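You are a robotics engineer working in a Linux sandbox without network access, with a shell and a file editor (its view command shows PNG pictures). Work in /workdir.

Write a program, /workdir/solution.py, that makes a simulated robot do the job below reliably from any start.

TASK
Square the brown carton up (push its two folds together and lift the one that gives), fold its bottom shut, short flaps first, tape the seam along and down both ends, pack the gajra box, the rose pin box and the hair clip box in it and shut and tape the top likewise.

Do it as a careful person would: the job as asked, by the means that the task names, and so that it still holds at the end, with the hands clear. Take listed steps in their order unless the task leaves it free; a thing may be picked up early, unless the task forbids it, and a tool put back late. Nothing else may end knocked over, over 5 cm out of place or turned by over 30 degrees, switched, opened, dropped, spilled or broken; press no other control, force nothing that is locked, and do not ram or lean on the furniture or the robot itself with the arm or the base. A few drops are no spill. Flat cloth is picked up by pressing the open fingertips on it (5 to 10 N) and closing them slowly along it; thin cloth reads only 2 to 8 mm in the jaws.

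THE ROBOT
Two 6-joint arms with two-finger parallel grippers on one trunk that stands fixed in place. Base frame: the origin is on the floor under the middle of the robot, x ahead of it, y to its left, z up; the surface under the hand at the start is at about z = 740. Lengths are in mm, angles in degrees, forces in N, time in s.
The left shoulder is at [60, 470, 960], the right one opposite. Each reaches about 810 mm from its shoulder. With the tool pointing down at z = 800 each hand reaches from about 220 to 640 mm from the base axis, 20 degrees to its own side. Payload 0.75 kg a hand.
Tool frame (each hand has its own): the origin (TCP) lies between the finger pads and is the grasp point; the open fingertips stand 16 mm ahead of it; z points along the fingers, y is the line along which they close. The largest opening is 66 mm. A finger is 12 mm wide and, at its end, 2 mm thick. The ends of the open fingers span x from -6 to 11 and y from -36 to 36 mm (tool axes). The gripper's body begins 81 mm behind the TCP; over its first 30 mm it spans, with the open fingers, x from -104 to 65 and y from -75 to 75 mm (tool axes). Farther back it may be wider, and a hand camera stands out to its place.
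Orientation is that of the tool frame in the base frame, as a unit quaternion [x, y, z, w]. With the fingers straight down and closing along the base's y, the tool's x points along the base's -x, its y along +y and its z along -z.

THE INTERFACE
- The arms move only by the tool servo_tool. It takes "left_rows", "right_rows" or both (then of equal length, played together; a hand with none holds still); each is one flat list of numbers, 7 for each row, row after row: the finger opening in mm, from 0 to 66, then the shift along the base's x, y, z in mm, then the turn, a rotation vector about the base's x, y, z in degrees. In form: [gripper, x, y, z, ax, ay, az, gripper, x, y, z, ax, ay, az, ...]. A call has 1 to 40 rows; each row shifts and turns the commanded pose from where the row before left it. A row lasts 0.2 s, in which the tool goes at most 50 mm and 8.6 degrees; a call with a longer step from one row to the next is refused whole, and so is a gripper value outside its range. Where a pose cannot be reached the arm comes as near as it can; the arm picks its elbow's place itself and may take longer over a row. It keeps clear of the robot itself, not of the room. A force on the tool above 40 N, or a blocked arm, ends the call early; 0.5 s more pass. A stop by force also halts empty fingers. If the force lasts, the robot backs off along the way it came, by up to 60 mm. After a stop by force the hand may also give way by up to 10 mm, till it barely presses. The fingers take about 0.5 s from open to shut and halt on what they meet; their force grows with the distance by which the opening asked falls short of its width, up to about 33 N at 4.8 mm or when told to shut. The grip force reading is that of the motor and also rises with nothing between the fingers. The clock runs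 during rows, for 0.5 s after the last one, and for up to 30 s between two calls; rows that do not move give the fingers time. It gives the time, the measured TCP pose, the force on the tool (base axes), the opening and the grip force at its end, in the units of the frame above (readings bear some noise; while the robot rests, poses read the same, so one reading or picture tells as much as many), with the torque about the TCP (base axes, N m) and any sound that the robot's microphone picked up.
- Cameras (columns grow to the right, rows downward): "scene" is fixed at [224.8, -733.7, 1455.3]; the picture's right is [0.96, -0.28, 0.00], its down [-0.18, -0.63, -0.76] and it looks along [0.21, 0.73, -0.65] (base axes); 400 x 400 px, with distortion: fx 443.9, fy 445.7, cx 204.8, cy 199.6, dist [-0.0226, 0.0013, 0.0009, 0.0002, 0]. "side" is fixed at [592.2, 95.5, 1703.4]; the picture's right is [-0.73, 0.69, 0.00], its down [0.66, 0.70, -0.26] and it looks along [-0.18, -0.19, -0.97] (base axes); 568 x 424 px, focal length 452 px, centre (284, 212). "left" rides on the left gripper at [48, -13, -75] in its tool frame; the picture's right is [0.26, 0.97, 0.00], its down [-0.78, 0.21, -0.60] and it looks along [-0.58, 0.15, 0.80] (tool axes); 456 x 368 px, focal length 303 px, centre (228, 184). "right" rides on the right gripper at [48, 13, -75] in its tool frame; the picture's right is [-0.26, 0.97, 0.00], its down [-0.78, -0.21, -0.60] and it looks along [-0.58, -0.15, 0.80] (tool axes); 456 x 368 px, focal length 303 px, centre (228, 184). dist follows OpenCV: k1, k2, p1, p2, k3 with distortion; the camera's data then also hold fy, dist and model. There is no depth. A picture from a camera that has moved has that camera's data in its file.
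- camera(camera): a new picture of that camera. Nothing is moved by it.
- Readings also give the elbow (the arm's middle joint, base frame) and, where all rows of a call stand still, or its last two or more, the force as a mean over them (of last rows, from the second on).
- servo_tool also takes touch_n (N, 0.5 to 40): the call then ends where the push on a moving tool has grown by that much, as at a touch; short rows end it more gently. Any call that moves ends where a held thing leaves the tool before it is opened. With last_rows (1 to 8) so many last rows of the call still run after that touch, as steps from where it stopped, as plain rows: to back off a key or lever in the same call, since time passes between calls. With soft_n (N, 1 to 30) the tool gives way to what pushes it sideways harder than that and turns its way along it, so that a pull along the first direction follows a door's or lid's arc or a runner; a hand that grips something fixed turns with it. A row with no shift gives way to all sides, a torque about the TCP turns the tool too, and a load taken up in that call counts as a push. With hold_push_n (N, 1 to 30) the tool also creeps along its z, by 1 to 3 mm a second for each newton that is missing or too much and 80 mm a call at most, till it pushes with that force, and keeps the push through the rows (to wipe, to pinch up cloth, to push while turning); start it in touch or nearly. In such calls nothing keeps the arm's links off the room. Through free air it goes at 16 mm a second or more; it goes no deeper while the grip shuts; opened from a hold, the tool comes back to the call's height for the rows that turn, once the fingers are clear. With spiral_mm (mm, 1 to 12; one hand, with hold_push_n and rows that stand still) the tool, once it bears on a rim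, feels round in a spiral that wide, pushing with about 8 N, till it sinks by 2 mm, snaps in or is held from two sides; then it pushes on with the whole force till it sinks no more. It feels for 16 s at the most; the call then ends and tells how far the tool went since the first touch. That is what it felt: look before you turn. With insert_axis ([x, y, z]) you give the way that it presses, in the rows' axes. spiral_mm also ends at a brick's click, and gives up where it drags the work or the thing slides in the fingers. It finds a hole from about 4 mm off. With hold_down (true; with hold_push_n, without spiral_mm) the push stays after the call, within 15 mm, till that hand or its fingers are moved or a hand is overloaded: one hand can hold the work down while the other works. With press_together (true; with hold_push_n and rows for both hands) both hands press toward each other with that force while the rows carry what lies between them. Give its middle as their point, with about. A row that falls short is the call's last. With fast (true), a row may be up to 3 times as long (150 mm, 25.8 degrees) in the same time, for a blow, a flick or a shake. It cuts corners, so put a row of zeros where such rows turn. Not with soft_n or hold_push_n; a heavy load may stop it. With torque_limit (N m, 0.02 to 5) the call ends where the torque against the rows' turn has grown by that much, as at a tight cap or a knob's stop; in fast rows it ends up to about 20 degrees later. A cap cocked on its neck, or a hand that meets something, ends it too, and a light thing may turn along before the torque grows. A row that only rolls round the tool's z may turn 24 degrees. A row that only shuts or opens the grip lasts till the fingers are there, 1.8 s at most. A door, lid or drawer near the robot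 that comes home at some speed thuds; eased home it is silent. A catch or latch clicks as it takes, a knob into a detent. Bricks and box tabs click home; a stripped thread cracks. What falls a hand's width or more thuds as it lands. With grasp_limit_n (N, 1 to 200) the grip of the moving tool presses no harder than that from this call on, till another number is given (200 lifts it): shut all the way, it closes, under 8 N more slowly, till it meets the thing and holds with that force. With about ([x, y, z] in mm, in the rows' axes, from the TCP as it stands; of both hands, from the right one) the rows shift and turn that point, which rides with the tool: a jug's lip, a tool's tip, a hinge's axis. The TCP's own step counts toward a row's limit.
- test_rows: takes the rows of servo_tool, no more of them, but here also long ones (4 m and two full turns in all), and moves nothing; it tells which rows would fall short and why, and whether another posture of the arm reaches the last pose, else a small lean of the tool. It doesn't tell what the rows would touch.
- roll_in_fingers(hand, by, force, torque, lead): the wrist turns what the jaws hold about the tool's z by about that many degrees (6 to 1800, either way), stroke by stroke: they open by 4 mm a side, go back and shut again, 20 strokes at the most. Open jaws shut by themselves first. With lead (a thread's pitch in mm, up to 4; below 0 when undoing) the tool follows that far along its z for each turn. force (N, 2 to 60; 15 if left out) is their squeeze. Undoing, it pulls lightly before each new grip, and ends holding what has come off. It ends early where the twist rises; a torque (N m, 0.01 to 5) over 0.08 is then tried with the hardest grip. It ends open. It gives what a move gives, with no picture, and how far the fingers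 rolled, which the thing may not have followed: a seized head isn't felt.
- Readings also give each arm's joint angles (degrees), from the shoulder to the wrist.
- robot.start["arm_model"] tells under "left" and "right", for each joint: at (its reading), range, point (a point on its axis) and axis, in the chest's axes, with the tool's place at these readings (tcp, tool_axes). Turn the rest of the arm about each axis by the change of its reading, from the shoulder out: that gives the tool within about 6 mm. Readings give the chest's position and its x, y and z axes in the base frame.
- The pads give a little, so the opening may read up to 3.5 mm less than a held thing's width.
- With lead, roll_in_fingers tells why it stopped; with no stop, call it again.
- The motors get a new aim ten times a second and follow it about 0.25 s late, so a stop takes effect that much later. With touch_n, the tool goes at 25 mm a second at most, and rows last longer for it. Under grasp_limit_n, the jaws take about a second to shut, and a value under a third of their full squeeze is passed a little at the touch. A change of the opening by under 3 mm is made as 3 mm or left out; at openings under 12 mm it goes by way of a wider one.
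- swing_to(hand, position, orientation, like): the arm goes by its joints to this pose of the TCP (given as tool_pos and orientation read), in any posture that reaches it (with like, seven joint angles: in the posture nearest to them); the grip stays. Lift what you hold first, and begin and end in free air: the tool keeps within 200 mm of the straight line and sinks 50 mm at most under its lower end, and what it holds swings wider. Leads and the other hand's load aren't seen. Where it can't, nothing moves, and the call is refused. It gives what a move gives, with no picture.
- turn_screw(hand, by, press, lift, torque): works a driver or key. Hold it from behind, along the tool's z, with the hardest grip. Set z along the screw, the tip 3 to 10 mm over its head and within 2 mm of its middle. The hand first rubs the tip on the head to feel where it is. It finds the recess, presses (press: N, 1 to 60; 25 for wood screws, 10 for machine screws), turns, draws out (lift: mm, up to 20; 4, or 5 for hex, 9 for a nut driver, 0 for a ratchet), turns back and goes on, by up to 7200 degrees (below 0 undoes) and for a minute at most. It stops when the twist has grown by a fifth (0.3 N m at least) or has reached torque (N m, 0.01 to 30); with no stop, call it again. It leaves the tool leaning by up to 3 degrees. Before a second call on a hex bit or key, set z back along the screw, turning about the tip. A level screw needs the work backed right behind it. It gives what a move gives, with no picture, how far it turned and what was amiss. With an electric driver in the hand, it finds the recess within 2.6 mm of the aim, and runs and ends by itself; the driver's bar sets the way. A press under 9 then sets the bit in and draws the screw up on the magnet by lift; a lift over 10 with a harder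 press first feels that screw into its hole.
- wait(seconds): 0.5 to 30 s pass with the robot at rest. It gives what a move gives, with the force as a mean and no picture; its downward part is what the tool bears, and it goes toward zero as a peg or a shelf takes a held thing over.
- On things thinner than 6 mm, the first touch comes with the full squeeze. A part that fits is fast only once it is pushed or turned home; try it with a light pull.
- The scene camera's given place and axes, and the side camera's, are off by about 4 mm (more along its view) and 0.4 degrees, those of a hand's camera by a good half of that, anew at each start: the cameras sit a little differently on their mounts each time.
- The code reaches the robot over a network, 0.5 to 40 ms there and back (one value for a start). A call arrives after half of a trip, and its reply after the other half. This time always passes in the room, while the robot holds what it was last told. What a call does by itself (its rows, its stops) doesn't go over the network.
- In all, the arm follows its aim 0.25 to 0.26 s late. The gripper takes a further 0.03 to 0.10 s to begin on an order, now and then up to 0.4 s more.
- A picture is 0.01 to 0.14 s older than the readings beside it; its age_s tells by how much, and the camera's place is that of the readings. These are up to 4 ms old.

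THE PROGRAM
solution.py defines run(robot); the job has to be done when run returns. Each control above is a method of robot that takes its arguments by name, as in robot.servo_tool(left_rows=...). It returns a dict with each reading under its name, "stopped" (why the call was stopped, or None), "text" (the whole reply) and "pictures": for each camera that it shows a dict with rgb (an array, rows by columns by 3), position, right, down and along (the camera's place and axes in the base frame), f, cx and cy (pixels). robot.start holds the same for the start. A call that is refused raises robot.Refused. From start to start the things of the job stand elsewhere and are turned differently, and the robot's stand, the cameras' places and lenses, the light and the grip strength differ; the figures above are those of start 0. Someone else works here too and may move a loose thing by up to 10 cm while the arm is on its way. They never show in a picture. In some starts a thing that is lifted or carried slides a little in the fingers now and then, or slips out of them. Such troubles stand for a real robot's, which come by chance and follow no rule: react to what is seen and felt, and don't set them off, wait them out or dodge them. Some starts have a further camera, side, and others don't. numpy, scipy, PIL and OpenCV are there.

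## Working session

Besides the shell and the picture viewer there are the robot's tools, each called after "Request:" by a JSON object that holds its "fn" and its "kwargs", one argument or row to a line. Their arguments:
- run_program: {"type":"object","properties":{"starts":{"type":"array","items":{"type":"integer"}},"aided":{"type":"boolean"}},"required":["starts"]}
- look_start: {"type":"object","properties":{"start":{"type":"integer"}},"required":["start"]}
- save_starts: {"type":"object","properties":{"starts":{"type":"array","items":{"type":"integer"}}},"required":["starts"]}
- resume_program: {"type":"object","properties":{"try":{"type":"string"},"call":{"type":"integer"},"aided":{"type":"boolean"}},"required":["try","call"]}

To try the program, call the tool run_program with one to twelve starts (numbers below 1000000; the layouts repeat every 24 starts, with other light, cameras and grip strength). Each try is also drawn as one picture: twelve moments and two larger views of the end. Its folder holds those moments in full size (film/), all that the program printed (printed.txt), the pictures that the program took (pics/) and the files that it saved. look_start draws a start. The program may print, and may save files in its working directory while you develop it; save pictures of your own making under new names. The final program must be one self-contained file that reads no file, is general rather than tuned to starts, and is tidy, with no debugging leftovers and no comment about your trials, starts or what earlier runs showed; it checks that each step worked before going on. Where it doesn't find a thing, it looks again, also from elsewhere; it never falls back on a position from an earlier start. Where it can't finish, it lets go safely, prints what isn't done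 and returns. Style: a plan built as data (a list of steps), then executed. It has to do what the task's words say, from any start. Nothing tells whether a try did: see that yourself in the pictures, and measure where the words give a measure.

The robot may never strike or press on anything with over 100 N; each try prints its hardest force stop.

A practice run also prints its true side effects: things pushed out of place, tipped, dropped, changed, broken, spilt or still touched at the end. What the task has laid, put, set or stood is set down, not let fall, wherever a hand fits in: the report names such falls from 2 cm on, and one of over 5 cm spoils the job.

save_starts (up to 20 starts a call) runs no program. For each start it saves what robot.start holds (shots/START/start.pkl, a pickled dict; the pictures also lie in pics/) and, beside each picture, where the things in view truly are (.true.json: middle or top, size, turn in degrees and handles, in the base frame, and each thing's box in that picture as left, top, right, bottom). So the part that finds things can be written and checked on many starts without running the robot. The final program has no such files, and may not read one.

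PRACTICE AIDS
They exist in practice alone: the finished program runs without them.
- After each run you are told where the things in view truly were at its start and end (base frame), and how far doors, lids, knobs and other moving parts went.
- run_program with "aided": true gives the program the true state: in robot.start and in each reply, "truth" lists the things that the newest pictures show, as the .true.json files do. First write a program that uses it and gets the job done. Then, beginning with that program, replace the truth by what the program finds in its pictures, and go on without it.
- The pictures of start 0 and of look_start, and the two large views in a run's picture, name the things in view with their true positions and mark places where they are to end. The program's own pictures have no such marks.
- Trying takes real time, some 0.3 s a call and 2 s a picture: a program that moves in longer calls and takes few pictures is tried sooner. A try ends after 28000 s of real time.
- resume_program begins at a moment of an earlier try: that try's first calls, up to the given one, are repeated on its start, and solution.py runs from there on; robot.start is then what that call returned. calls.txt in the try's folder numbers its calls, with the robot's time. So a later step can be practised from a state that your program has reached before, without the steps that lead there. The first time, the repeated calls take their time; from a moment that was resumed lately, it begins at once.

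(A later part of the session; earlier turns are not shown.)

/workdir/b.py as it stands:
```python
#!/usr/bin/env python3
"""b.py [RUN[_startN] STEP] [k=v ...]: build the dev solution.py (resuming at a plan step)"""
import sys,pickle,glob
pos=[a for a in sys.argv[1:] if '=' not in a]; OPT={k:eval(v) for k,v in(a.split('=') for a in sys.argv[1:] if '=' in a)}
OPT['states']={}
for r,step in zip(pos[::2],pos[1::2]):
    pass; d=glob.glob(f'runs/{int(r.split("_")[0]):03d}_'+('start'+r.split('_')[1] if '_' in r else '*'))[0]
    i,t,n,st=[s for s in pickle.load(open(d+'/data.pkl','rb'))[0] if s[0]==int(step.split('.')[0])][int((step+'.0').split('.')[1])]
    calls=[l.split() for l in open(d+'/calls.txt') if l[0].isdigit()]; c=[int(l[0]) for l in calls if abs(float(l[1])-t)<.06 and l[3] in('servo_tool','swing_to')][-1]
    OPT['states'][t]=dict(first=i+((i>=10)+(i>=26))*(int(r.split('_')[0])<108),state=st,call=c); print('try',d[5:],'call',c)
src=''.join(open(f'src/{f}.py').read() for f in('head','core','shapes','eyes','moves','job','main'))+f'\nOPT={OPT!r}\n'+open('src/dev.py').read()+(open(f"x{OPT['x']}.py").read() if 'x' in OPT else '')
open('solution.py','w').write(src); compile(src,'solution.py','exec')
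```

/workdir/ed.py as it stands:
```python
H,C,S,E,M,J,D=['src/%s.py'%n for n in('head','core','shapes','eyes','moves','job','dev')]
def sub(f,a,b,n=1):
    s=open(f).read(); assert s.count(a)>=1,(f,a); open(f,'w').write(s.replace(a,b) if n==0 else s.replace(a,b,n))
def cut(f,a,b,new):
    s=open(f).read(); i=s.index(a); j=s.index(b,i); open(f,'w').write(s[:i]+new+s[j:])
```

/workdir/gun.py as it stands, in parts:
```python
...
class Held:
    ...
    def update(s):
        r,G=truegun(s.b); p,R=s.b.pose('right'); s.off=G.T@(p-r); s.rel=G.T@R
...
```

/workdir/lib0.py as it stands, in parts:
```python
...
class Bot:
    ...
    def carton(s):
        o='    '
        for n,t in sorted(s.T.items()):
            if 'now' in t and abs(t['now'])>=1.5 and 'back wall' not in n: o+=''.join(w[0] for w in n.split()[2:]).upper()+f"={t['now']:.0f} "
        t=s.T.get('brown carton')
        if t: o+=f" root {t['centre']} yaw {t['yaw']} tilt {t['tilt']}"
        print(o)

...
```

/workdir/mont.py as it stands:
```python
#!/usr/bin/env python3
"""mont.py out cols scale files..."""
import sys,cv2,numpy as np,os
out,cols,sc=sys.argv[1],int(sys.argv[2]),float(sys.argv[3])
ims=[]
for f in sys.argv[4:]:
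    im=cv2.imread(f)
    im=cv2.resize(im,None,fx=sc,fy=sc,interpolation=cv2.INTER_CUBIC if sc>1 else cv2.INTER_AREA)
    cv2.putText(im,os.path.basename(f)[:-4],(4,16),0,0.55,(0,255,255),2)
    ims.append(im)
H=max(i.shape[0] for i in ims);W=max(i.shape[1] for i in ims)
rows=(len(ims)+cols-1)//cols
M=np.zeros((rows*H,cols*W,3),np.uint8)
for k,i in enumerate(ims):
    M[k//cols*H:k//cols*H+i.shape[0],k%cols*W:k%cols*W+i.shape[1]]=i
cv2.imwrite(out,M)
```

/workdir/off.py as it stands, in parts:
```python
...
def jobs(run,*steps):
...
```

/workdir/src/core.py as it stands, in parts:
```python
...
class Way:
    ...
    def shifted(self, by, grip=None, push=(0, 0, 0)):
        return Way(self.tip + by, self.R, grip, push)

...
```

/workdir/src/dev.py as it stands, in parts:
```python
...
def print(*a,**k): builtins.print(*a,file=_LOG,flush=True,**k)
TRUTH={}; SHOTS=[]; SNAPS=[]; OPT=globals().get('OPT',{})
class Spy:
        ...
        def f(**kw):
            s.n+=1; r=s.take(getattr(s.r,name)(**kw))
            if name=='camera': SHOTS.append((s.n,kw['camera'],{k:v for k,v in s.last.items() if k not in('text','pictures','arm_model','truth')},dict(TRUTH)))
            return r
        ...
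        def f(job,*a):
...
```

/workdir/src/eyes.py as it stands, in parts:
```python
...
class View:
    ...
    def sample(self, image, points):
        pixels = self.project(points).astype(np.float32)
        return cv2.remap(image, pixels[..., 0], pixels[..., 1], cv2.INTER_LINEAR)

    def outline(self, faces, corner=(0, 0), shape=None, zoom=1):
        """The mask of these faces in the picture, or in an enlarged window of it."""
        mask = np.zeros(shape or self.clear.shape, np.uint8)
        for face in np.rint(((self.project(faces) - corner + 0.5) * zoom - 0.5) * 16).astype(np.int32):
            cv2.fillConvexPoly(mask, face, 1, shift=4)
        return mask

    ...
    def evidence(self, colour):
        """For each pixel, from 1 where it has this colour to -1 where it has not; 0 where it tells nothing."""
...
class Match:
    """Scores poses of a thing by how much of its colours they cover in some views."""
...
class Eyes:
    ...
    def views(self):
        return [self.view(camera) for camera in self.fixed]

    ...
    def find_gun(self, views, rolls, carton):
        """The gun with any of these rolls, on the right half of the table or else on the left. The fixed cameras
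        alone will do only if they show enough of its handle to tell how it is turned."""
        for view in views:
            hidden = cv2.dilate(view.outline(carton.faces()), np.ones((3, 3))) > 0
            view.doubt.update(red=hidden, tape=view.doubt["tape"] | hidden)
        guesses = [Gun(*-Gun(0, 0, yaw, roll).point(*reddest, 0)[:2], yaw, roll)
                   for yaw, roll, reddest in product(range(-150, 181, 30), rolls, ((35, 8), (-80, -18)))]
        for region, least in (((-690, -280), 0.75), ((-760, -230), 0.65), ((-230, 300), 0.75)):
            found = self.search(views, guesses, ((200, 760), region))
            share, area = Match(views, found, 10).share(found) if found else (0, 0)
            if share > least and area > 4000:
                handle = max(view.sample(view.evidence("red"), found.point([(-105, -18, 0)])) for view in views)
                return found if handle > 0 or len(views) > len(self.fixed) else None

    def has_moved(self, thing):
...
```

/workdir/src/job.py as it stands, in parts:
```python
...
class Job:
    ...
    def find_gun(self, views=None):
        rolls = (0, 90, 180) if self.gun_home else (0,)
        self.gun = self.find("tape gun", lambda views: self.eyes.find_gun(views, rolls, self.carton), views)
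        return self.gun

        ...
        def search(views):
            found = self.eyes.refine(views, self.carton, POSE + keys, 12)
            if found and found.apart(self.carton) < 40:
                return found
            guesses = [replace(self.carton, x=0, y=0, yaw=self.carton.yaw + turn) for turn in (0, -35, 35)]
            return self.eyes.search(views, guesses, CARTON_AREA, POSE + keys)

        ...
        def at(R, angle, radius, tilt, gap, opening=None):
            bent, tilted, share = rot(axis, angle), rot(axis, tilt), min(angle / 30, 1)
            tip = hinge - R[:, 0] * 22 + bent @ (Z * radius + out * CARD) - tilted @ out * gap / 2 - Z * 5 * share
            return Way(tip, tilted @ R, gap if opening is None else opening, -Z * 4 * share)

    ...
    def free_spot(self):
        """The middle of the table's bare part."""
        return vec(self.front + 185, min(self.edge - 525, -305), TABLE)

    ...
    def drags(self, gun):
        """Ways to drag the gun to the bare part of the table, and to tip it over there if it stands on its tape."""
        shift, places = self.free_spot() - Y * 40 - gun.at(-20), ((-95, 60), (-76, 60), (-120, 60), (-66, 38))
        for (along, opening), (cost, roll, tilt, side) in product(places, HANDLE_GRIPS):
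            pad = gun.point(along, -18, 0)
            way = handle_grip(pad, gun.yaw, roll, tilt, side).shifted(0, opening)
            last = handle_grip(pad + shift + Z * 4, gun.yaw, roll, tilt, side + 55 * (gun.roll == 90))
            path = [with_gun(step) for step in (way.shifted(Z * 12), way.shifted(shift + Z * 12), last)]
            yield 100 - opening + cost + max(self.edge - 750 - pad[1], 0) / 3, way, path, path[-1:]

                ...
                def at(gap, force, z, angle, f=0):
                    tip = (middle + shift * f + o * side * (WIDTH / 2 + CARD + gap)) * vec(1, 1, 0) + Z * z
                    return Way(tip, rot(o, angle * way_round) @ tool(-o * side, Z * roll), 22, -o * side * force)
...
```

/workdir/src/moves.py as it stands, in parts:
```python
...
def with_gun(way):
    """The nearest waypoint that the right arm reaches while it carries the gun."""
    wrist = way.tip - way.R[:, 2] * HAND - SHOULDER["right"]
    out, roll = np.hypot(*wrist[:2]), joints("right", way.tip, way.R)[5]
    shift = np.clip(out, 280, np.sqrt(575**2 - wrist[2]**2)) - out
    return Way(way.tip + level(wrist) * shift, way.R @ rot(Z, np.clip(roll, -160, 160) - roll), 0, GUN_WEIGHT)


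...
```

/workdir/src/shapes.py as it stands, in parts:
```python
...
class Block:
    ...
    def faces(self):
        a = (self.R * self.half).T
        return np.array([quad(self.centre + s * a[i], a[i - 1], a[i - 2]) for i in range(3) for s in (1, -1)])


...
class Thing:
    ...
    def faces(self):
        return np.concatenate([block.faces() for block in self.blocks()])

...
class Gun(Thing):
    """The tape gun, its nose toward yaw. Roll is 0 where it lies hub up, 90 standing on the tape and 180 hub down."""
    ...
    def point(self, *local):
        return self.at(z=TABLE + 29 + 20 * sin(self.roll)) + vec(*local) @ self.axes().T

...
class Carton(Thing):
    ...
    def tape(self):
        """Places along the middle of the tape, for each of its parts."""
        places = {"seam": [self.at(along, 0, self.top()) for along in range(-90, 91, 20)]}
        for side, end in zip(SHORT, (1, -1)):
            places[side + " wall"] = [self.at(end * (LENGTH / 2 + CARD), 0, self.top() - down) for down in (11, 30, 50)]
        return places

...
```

```bash
cd /workdir && cat > t63.py <<'E'
exec(open('off.py').read())
import time
def cands(eyes,views,rolls,carton,tag):
    for view in views:
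        hidden = cv2.dilate(view.outline(carton.faces()), np.ones((3, 3))) > 0
        view.doubt.update(red=hidden, tape=view.doubt["tape"] | hidden)
    guesses = [Gun(*-Gun(0, 0, yaw, roll).point(*reddest, 0)[:2], yaw, roll) for yaw, roll, reddest in product(range(-150, 181, 30), rolls, ((35, 8), (-80, -18)))]
    for region in ((-690, -280), (-760, -230), (-230, 300)):
        t=time.time(); f = eyes.search(views, guesses, ((200, 760), region))
        if f:
            share, area = Match(views, f, 10).share(f)
            h=[round(float(view.sample(view.evidence("red"), f.point([(-105, -18, 0)])).item()),1) for view in views]
            print(tag,region,f'{f.x:.0f},{f.y:.0f},{f.yaw:.0f},{f.roll} share {share:.2f} area {area:.0f} h{h} {time.time()-t:.0f}s')
        else: print(tag,region,None)
def truth():
    g=TRUTH.get('red tape gun'); return g and (np.round(g['centre']),round(g['yaw']))
if sys.argv[1]=='a':
  for name,job,feed in jobs('135_start130',8):
    print(name)
    k=[i for i,x in enumerate(feed.SH) if i>=feed.i and x[1]=='left' and x[0]<feed.end]
    if not k or feed.SH[k[0]+1][1]!='right': continue
    feed.i=k[0]-2
    e=job.eyes; v=e.views(); cands(e,v,(0,90,180),job.carton,'fixed')
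    v=[]
    for _ in range(2): v+=[e.view('left'),e.view('right')]+e.views()
    print(truth()); cands(e,v,(0,90,180),job.carton,'about')
else:
  for s in (131,135,138):
    for name,job,feed in list(jobs(f'135_start{s}',0))[1:2]:
        feed.job=job; feed.i=[i for i,x in enumerate(feed.SH) if x[1]=='left'][2]
        e=job.eyes; v=[]
        for _ in range(2): v+=[e.view('left'),e.view('right')]+e.views()
        print(name,truth()); cands(e,v,(0,),job.carton,'about')
        for w in v:
            if w.camera=='right': cands(e,[w],(0,),job.carton,'right')
E
(OMP_NUM_THREADS=1 python3 t63.py a > /tmp/a.txt 2>&1 & OMP_NUM_THREADS=1 python3 t63.py b > /tmp/b.txt 2>&1; wait); cat /tmp/a.txt /tmp/b.txt | cut -c1-170
```

```text
135_130/8
135_130/8
fixed (-690, -280) 199,-597,80,90 share 0.74 area 3470 h[0.0, 0.0] 9s
fixed (-760, -230) 270,-649,-238,90 share 0.87 area 1592 h[0.0, -0.0] 8s
fixed (-230, 300) 461,-103,-122,90 share 0.85 area 3167 h[-0.0, -0.0] 8s
(array([ 464., -103.,  789.]), -122)
about (-690, -280) 205,-712,71,90 share 0.83 area 4961 h[0.0, 0.0, 0.0, 0.0, 0.0, 0.0, 0.0, 0.0] 43s
about (-760, -230) 217,-620,-86,90 share 0.21 area 17755 h[0.0, 0.0, -1.0, 0.0, 0.0, 0.0, -1.0, 0.0] 44s
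about (-230, 300) 461,-106,-122,90 share 0.87 area 16964 h[0.0, 0.0, -0.0, 0.0, -0.0, 0.0, -0.0, 1.0] 30s
135_130/8
fixed (-690, -280) 228,-626,100,90 share 0.94 area 2344 h[0.0, 0.0] 9s
fixed (-760, -230) 281,-647,-231,90 share 0.83 area 1495 h[-0.0, -0.0] 8s
fixed (-230, 300) 461,-103,-122,90 share 0.85 area 3157 h[-0.0, -0.0] 8s
(array([ 464., -103.,  789.]), -122)
about (-690, -280) 218,-738,88,90 share 0.91 area 3949 h[0.0, 0.0, 0.0, 0.0, 0.0, 0.0, 0.0, 0.0] 44s
about (-760, -230) 472,-848,82,90 share 0.83 area 2341 h[0.0, -0.0, 0.0, -0.0, 0.0, 0.0, 0.0, -0.0] 42s
about (-230, 300) 462,-105,-122,90 share 0.87 area 17070 h[0.0, 0.0, -0.0, 0.0, -0.0, 0.0, -0.0, 1.0] 29s
135_130/8
fixed (-690, -280) 214,-608,92,90 share 0.80 area 3152 h[0.0, 0.0] 9s
fixed (-760, -230) None
fixed (-230, 300) 441,-100,-108,90 share 0.87 area 2866 h[-0.0, 0.0] 7s
(array([442., -98., 789.]), -108)
about (-690, -280) 198,-706,60,90 share 0.97 area 4215 h[0.0, 0.0, 0.0, 0.0, 0.0, 0.0, 0.0, 0.0] 43s
about (-760, -230) 474,-840,84,90 share 0.85 area 2024 h[0.0, -0.0, 0.0, -0.0, 0.0, 0.0, 0.0, -0.0] 42s
about (-230, 300) 440,-102,-108,90 share 0.87 area 12360 h[0.0, 0.0, -0.0, 0.0, -0.0, -0.0, -0.0, 0.0] 32s
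135_131/0 (array([ 549., -493.,  769.]), -4)
about (-690, -280) 620,-509,142,0 share 0.62 area 48719 h[0.0, -1.0, 0.0, 0.0, -0.0, 0.0] 6s
about (-760, -230) 619,-510,139,0 share 0.62 area 48786 h[0.0, -1.0, 0.0, 0.0, -0.0, 0.0] 6s
about (-230, 300) None
right (-690, -280) 570,-497,-6,0 share 0.94 area 14282 h[1.0] 1s
right (-760, -230) 570,-497,-6,0 share 0.94 area 14288 h[1.0] 1s
right (-230, 300) None
right (-690, -280) 551,-480,-2,0 share 0.83 area 6306 h[1.0] 2s
right (-760, -230) 551,-480,-2,0 share 0.83 area 6306 h[1.0] 2s
right (-230, 300) None
135_135/0 (array([ 440., -410.,  769.]), 3)
about (-690, -280) 444,-417,6,0 share 0.61 area 57982 h[0.0, 1.0, 0.0, -0.0, 1.0, 0.0] 5s
about (-760, -230) 444,-418,5,0 share 0.61 area 58121 h[0.0, 1.0, 0.0, -0.0, 1.0, 0.0] 6s
about (-230, 300) None
right (-690, -280) 440,-428,0,0 share 0.90 area 12752 h[1.0] 1s
right (-760, -230) 440,-428,0,0 share 0.90 area 12752 h[1.0] 1s
right (-230, 300) None
right (-690, -280) 437,-433,-2,0 share 0.86 area 13323 h[1.0] 1s
right (-760, -230) 437,-434,-2,0 share 0.86 area 13268 h[1.0] 1s
right (-230, 300) None
135_138/0 (array([ 524., -487.,  769.]), -4)
about (-690, -280) 544,-466,-6,0 share 0.62 area 56825 h[0.0, 1.0, 0.0, 0.7, 1.0, 0.0] 6s
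about (-760, -230) 543,-466,-6,0 share 0.61 area 57302 h[0.0, 1.0, 0.0, 0.7, 1.0, 0.0] 6s
about (-230, 300) None
right (-690, -280) 543,-464,-5,0 share 0.93 area 14900 h[1.0] 1s
right (-760, -230) 543,-464,-5,0 share 0.93 area 14900 h[1.0] 1s
right (-230, 300) None
right (-690, -280) 510,-460,-7,0 share 0.82 area 5775 h[1.0] 2s
right (-760, -230) 510,-460,-7,0 share 0.82 area 5775 h[1.0] 2s
right (-230, 300) None
```

```bash
cd /workdir && cat > e88.py <<'E'
from ed import *
sub(E,'''        """The gun with any of these rolls, on the right half of the table or else on the left. The fixed cameras
        alone will do only if they show enough of its handle to tell how it is turned."""''','''        """The gun with any of these rolls, on the right half of the table or else on the left. The fixed cameras
        alone will do only if there are two and they show enough of its handle to tell how it is turned."""''')
sub(E,'''        for region, least in (((-690, -280), 0.75), ((-760, -230), 0.65), ((-230, 300), 0.75)):
            found = self.search(views, guesses, ((200, 760), region))
            share, area = Match(views, found, 10).share(found) if found else (0, 0)
            if share > least and area > 4000:
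                handle = max(view.sample(view.evidence("red"), found.point([(-105, -18, 0)])) for view in views)
                return found if handle > 0 or len(views) > len(self.fixed) else None
''','''        regions = (((-690, -280), 0.75), ((-760, -230), 0.65), ((-230, 300), 0.75))
        close, likely = [[view] for view in views if view.camera == "right"], {}
        for some, (region, least) in product([views] * (len(views) > 1) + close, regions):
            found = self.search(some, guesses, ((200, 760), region))
            share, area = Match(some, found, 10).share(found) if found else (0, 0)
            if share > least and area > 4000:
                handle = found.point([(-105, -18, 0), (-135, -18, 0)])
                if any(view.sample(view.evidence("red"), handle).max() > 0 for view in some):
                    return found
                likely[area] = found
        return likely[max(likely)] if likely and close else None
''')
sub(J,'''        """Ways to drag the gun to the bare part of the table, and to tip it over there if it stands on its tape."""
        shift, places = self.free_spot() - Y * 40 - gun.at(-20), ((-95, 60), (-76, 60), (-120, 60), (-66, 38))
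''','''        """Ways to drag the gun round the carton to the bare part of the table, and to tip it over there if it stands
        on its tape."""
        shift, places = self.free_spot() - Y * 40 - gun.at(-20), ((-95, 60), (-76, 60), (-120, 60), (-66, 38))
        shares = (0, (0.2, 1, 0) if shift[1] < 0 else 0.5, 1)
''')
sub(J,'''            path = [with_gun(step) for step in (way.shifted(Z * 12), way.shifted(shift + Z * 12), last)]
''','''            path = [with_gun(way.shifted(shift * share + Z * 12)) for share in shares] + [with_gun(last)]
''')
E
python3 e88.py; cat > t64.py <<'E'
exec(open('off.py').read())
import time
def truth():
    g=TRUTH.get('red tape gun'); return g and (np.round(g['centre']),round(g['yaw']))
if sys.argv[1]=='a':
  for name,job,feed in jobs('135_start130',8):
    k=[i for i,x in enumerate(feed.SH) if i>=feed.i and x[1]=='left' and x[0]<feed.end]
    if not k or feed.SH[k[0]+1][1]!='right': continue
    feed.i=k[0]-2
    e=job.eyes; v=e.views(); print(e.find_gun(v,(0,90,180),job.carton))
    v=[]
    for _ in range(2): v+=[e.view('left'),e.view('right')]+e.views()
    print(truth(),e.find_gun(v,(0,90,180),job.carton))
    break
else:
  for s in (131,135,138):
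    for name,job,feed in list(jobs(f'135_start{s}',0))[1:2]:
        feed.job=job; feed.i=[i for i,x in enumerate(feed.SH) if x[1]=='left'][2]
        e=job.eyes; v=[]
        for _ in range(2): v+=[e.view('left'),e.view('right')]+e.views()
        print(name,truth(),e.find_gun(v,(0,),job.carton))
E
(OMP_NUM_THREADS=1 python3 t64.py a > /tmp/a.txt 2>&1 & OMP_NUM_THREADS=1 python3 t64.py b > /tmp/b.txt 2>&1; wait); cat /tmp/a.txt /tmp/b.txt | cut -c1-220; ./b.py 135_130 8.1 last=14 cap=5 cap1=3
```

```text
None
(array([ 464., -103.,  789.]), -122) Gun(x=np.float64(461.0), y=np.float64(-105.63705721159154), yaw=np.float64(-121.5), roll=90)
135_131/0 (array([ 549., -493.,  769.]), -4) Gun(x=np.float64(570.0), y=np.float64(-497.0), yaw=np.float64(-5.5), roll=0)
135_135/0 (array([ 440., -410.,  769.]), 3) Gun(x=np.float64(440.5), y=np.float64(-427.5), yaw=np.float64(0.0), roll=0)
135_138/0 (array([ 524., -487.,  769.]), -4) Gun(x=np.float64(543.0), y=np.float64(-464.5), yaw=np.float64(-5.0), roll=0)
try 135_start130 call 207
```

Request:
{"fn": "resume_program", "kwargs": {
  "try": "135_start130",
  "call": 207,
  "aided": true
}}

```text
start 130: the program ran to its end; ended at 1143 s after 210 calls; force stops 0; side effects: carton back bottom is still touched; tape gun is still touched; picture: runs/136_start130/film.png
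truly, at the start (base frame, mm): brown carton middle [443.0, -66.0, 742.0], turned -90.0 degrees; gajra box middle [342.0, 102.0, 758.0], turned -2.0 degrees; brown carton inside top [403.0, -66.0, 813.0], turned -90.0 degrees; rose pin box middle [405.0, 202.0, 755.0], turned 43.0 degrees; hair clip box middle [633.0, 141.0, 757.0], turned 63.0 degrees; brown carton back bottom flap middle [362.0, -206.0, 751.0], turned to 0.0 degrees (shut 90.0, open 0.0); brown carton front bottom flap middle [362.0, -66.0, 742.0], turned to 0.0 degrees (shut 90.0, open 0.0); brown carton left bottom flap middle [366.0, -36.0, 748.0], turned to 0.0 degrees (shut 90.0, open 0.0); brown carton back wall middle [443.0, -206.0, 751.0], turned to 178.0 degrees (shut 90.0, open 0.0); brown carton left wall middle [443.0, -36.0, 748.0], turned to 2.0 degrees (shut 90.0, open 0.0); brown carton back top flap middle [524.0, -206.0, 751.0], turned to 0.0 degrees (shut 90.0, open 0.0); brown carton front top flap middle [524.0, -66.0, 742.0], turned to 0.0 degrees (shut 90.0, open 0.0); brown carton left top flap middle [520.0, -36.0, 748.0], turned to 0.0 degrees (shut 90.0, open 0.0); red tape gun middle [462.0, -437.0, 769.0], turned 2.0 degrees
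truly, at the end (base frame, mm): brown carton middle [312.0, -75.0, 856.0], turned -25.0 degrees; gajra box middle [299.0, 206.0, 758.0], turned 91.0 degrees; brown carton inside top [343.0, -10.0, 896.0], turned -25.0 degrees; rose pin box middle [396.0, 242.0, 755.0], turned 0.0 degrees; hair clip box middle [567.0, 178.0, 757.0], turned 63.0 degrees; brown carton back bottom flap middle [363.0, 20.0, 902.0], turned to 90.3 degrees (shut 90.0, open 0.0); brown carton back wall middle [378.0, 53.0, 856.0], turned to 92.2 degrees (shut 90.0, open 0.0); red tape gun middle [342.0, -34.0, 1100.0], turned 16.0 degrees; brown carton right bottom flap middle [406.0, -38.0, 898.0], turned to 90.0 degrees (shut 90.0, open 0.0); brown carton left bottom flap middle [285.0, 16.0, 898.0], turned to 90.0 degrees (shut 90.0, open 0.0); brown carton front bottom flap middle [327.0, -43.0, 902.0], turned to 90.2 degrees (shut 90.0, open 0.0); brown carton left wall middle [253.0, 32.0, 856.0], turned to 87.8 degrees (shut 90.0, open 0.0); brown carton back top flap middle [378.0, 52.0, 775.0], turned to 1.3 degrees (shut 90.0, open 0.0); brown carton left top flap middle [253.0, 32.0, 779.0], turned to 0.0 degrees (shut 90.0, open 0.0); carton leaflet middle [754.0, -136.0, 873.0], turned -90.0 degrees
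truly, parts that move: brown carton back bottom flap turns from 90 (shut) to 0 (open) degrees: 0 at the start, -0.5 to 90.4 on the way, 90.3 at the end; brown carton front bottom flap turns from 90 (shut) to 0 (open) degrees: 0 at the start, 0 to 90.4 on the way, 90.2 at the end; brown carton left bottom flap turns from 90 (shut) to 0 (open) degrees: 0 at the start, -0.1 to 136.4 on the way, 90 at the end; brown carton back wall turns from 90 (shut) to 0 (open) degrees: 178 at the start, 45 to 178 on the way, 92.2 at the end; brown carton left wall turns from 90 (shut) to 0 (open) degrees: 2 at the start, 2 to 135 on the way, 87.8 at the end; brown carton back top flap turns from 90 (shut) to 0 (open) degrees: 0 at the start, -0.1 to 4.4 on the way, 1.3 at the end; brown carton front top flap turns from 90 (shut) to 0 (open) degrees: 0 at the start, -0.9 to 2.5 on the way, -0.1 at the end; brown carton left top flap turns from 90 (shut) to 0 (open) degrees: 0 at the start, 0 to 0 on the way, 0 at the end
```

```bash
cd /workdir; cut -c1-150 runs/136_start130/log.txt | tail -40; cd runs/136_start130/pics; python3 ../../../mont.py ../../../m.png 4 0.65 $(ls *side.png | head -8)
```

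```text
== 8 fetch_gun  [506|209] T 370,-26,161 sh88 f88,53,88,53 roller[-179. -248. -170.] lean-83 sw-76 tw76 rel[-79. -44. -43.] in[202. 314. 60.]
!! TROUBLE ['fetch_gun:1811', 'handle_gun:1766', 'pick:1144']
   [783|278] T 350,-16,155 sh88 f88,53,88,53 roller[-193. -155. -119.] lean-107 sw-76 tw-7 rel[154. 75. 0.] in[300. -50. -234.]
Trying to shut and tape the bottom: the right hand cannot get at the fallen gun.
== 8 fetch_gun  [819|282] T 350,-16,155 sh88 f88,53,88,53 roller[-193. -155. -119.] lean-107 sw-76 tw-7 rel[154. 76. 0.] in[300. -50. -234.]
  gun red t 499,-93,-136 err -9,2,-5
== 9 fold_short_flap near [963|322] T 348,-14,154 sh88 f88,53,88,53
== 10 fold_short_flap far [963|322] T 348,-14,154 sh88 f88,53,88,53
== 11 raise_flap  [963|322] T 348,-14,154 sh88 f88,53,88,53
== 12 shut_long_flaps  [963|322] T 348,-14,154 sh88 f88,53,88,53
  carton 348,-14,154 sh89 f90,90,90,90 err 0,0,-0 T 348,-14,154 sh88 f88,53,88,53
== 13 tack_seam  [998|335] L[275 18 909] e[-3 -1 3] F[-1 0 21] g65.3 lag29 T 348,-15,154 sh88 f90,90,90,90
  nose 17,0 sw8 348,-15,154 sh88 f90,90,90,90 roller[-63. -16. 45.] lean15 sw-4 tw1 rel[-1. -4. 0.] in[-188. 34. -20.]
  nose 0,0 sw2 348,-15,154 sh88 f90,90,90,90 roller[-66. 1. 33.] lean15 sw1 tw0 rel[-1. -4. 0.] in[-189. 34. -20.]
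  roll_top -10 -90 -8 rips 6 RRRRRR g22
== 14 tape_seam  [1069|371] L[370 35 911] e[-1 -2 6] F[0 -1 29] g49.7 lag31 R[531 -85 1164] e[3 -4 1] F[-4 -2 -5] g21.9 lag32 T 345,-11,153 sh88 f90,9
  roll_wall -1 -9 3 rips 3 RRR g23
  roll_wall -1 -9 1 rips 1 R g23
  roll_top -86 97 -8 rips 10 RRRRRRRRRR g22
  roll_wall 1 -9 3 rips 3 RRR g25
== PAUSE [1143|417] L[370 35 911] e[-1 -2 6] F[1 -1 30] g49.7 lag31 R[329 -10 1153] e[4 -1 -3] F[0 1 -8] g23.8 lag38 T 345,-11,153 sh88 f90,90,90,90 r
real 1069s
```

View /workdir/m.png

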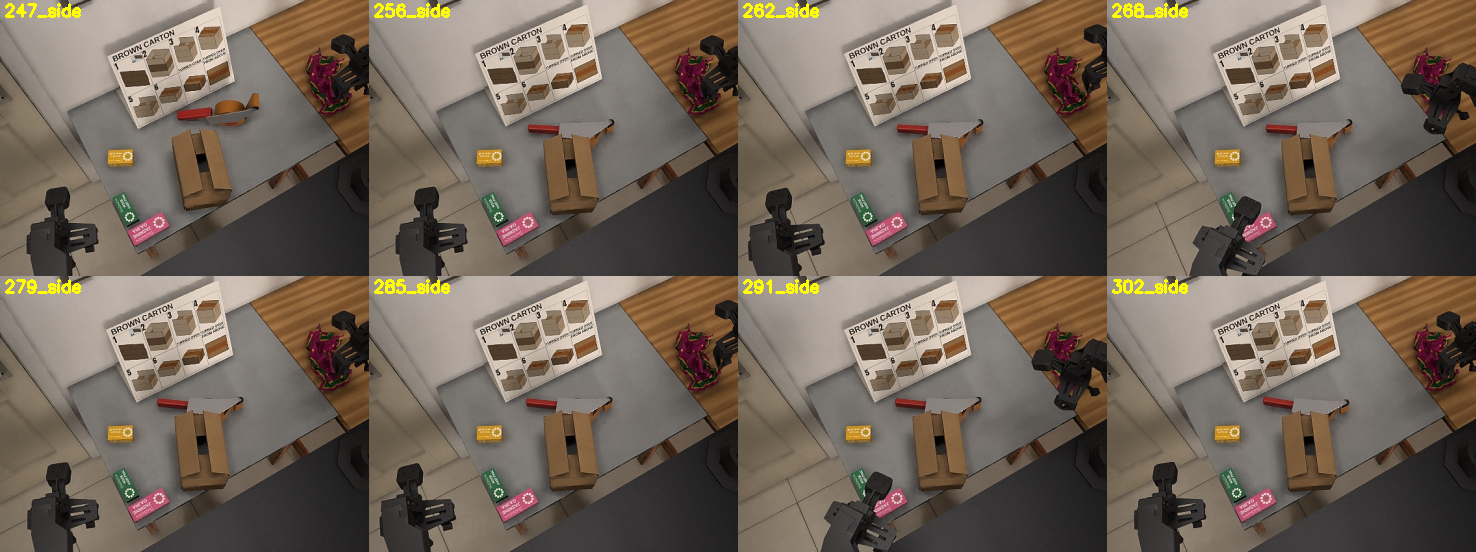

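```bash
cd /workdir && mkdir -p bak/s136 && cp src/*.py bak/s136/ && ./b.py cap=8 cap1=4 noside=1 && awk 'length>120{print FILENAME": "FNR}' src/{head,core,shapes,eyes,moves,job,main}.py
```

```text
(no output)
```

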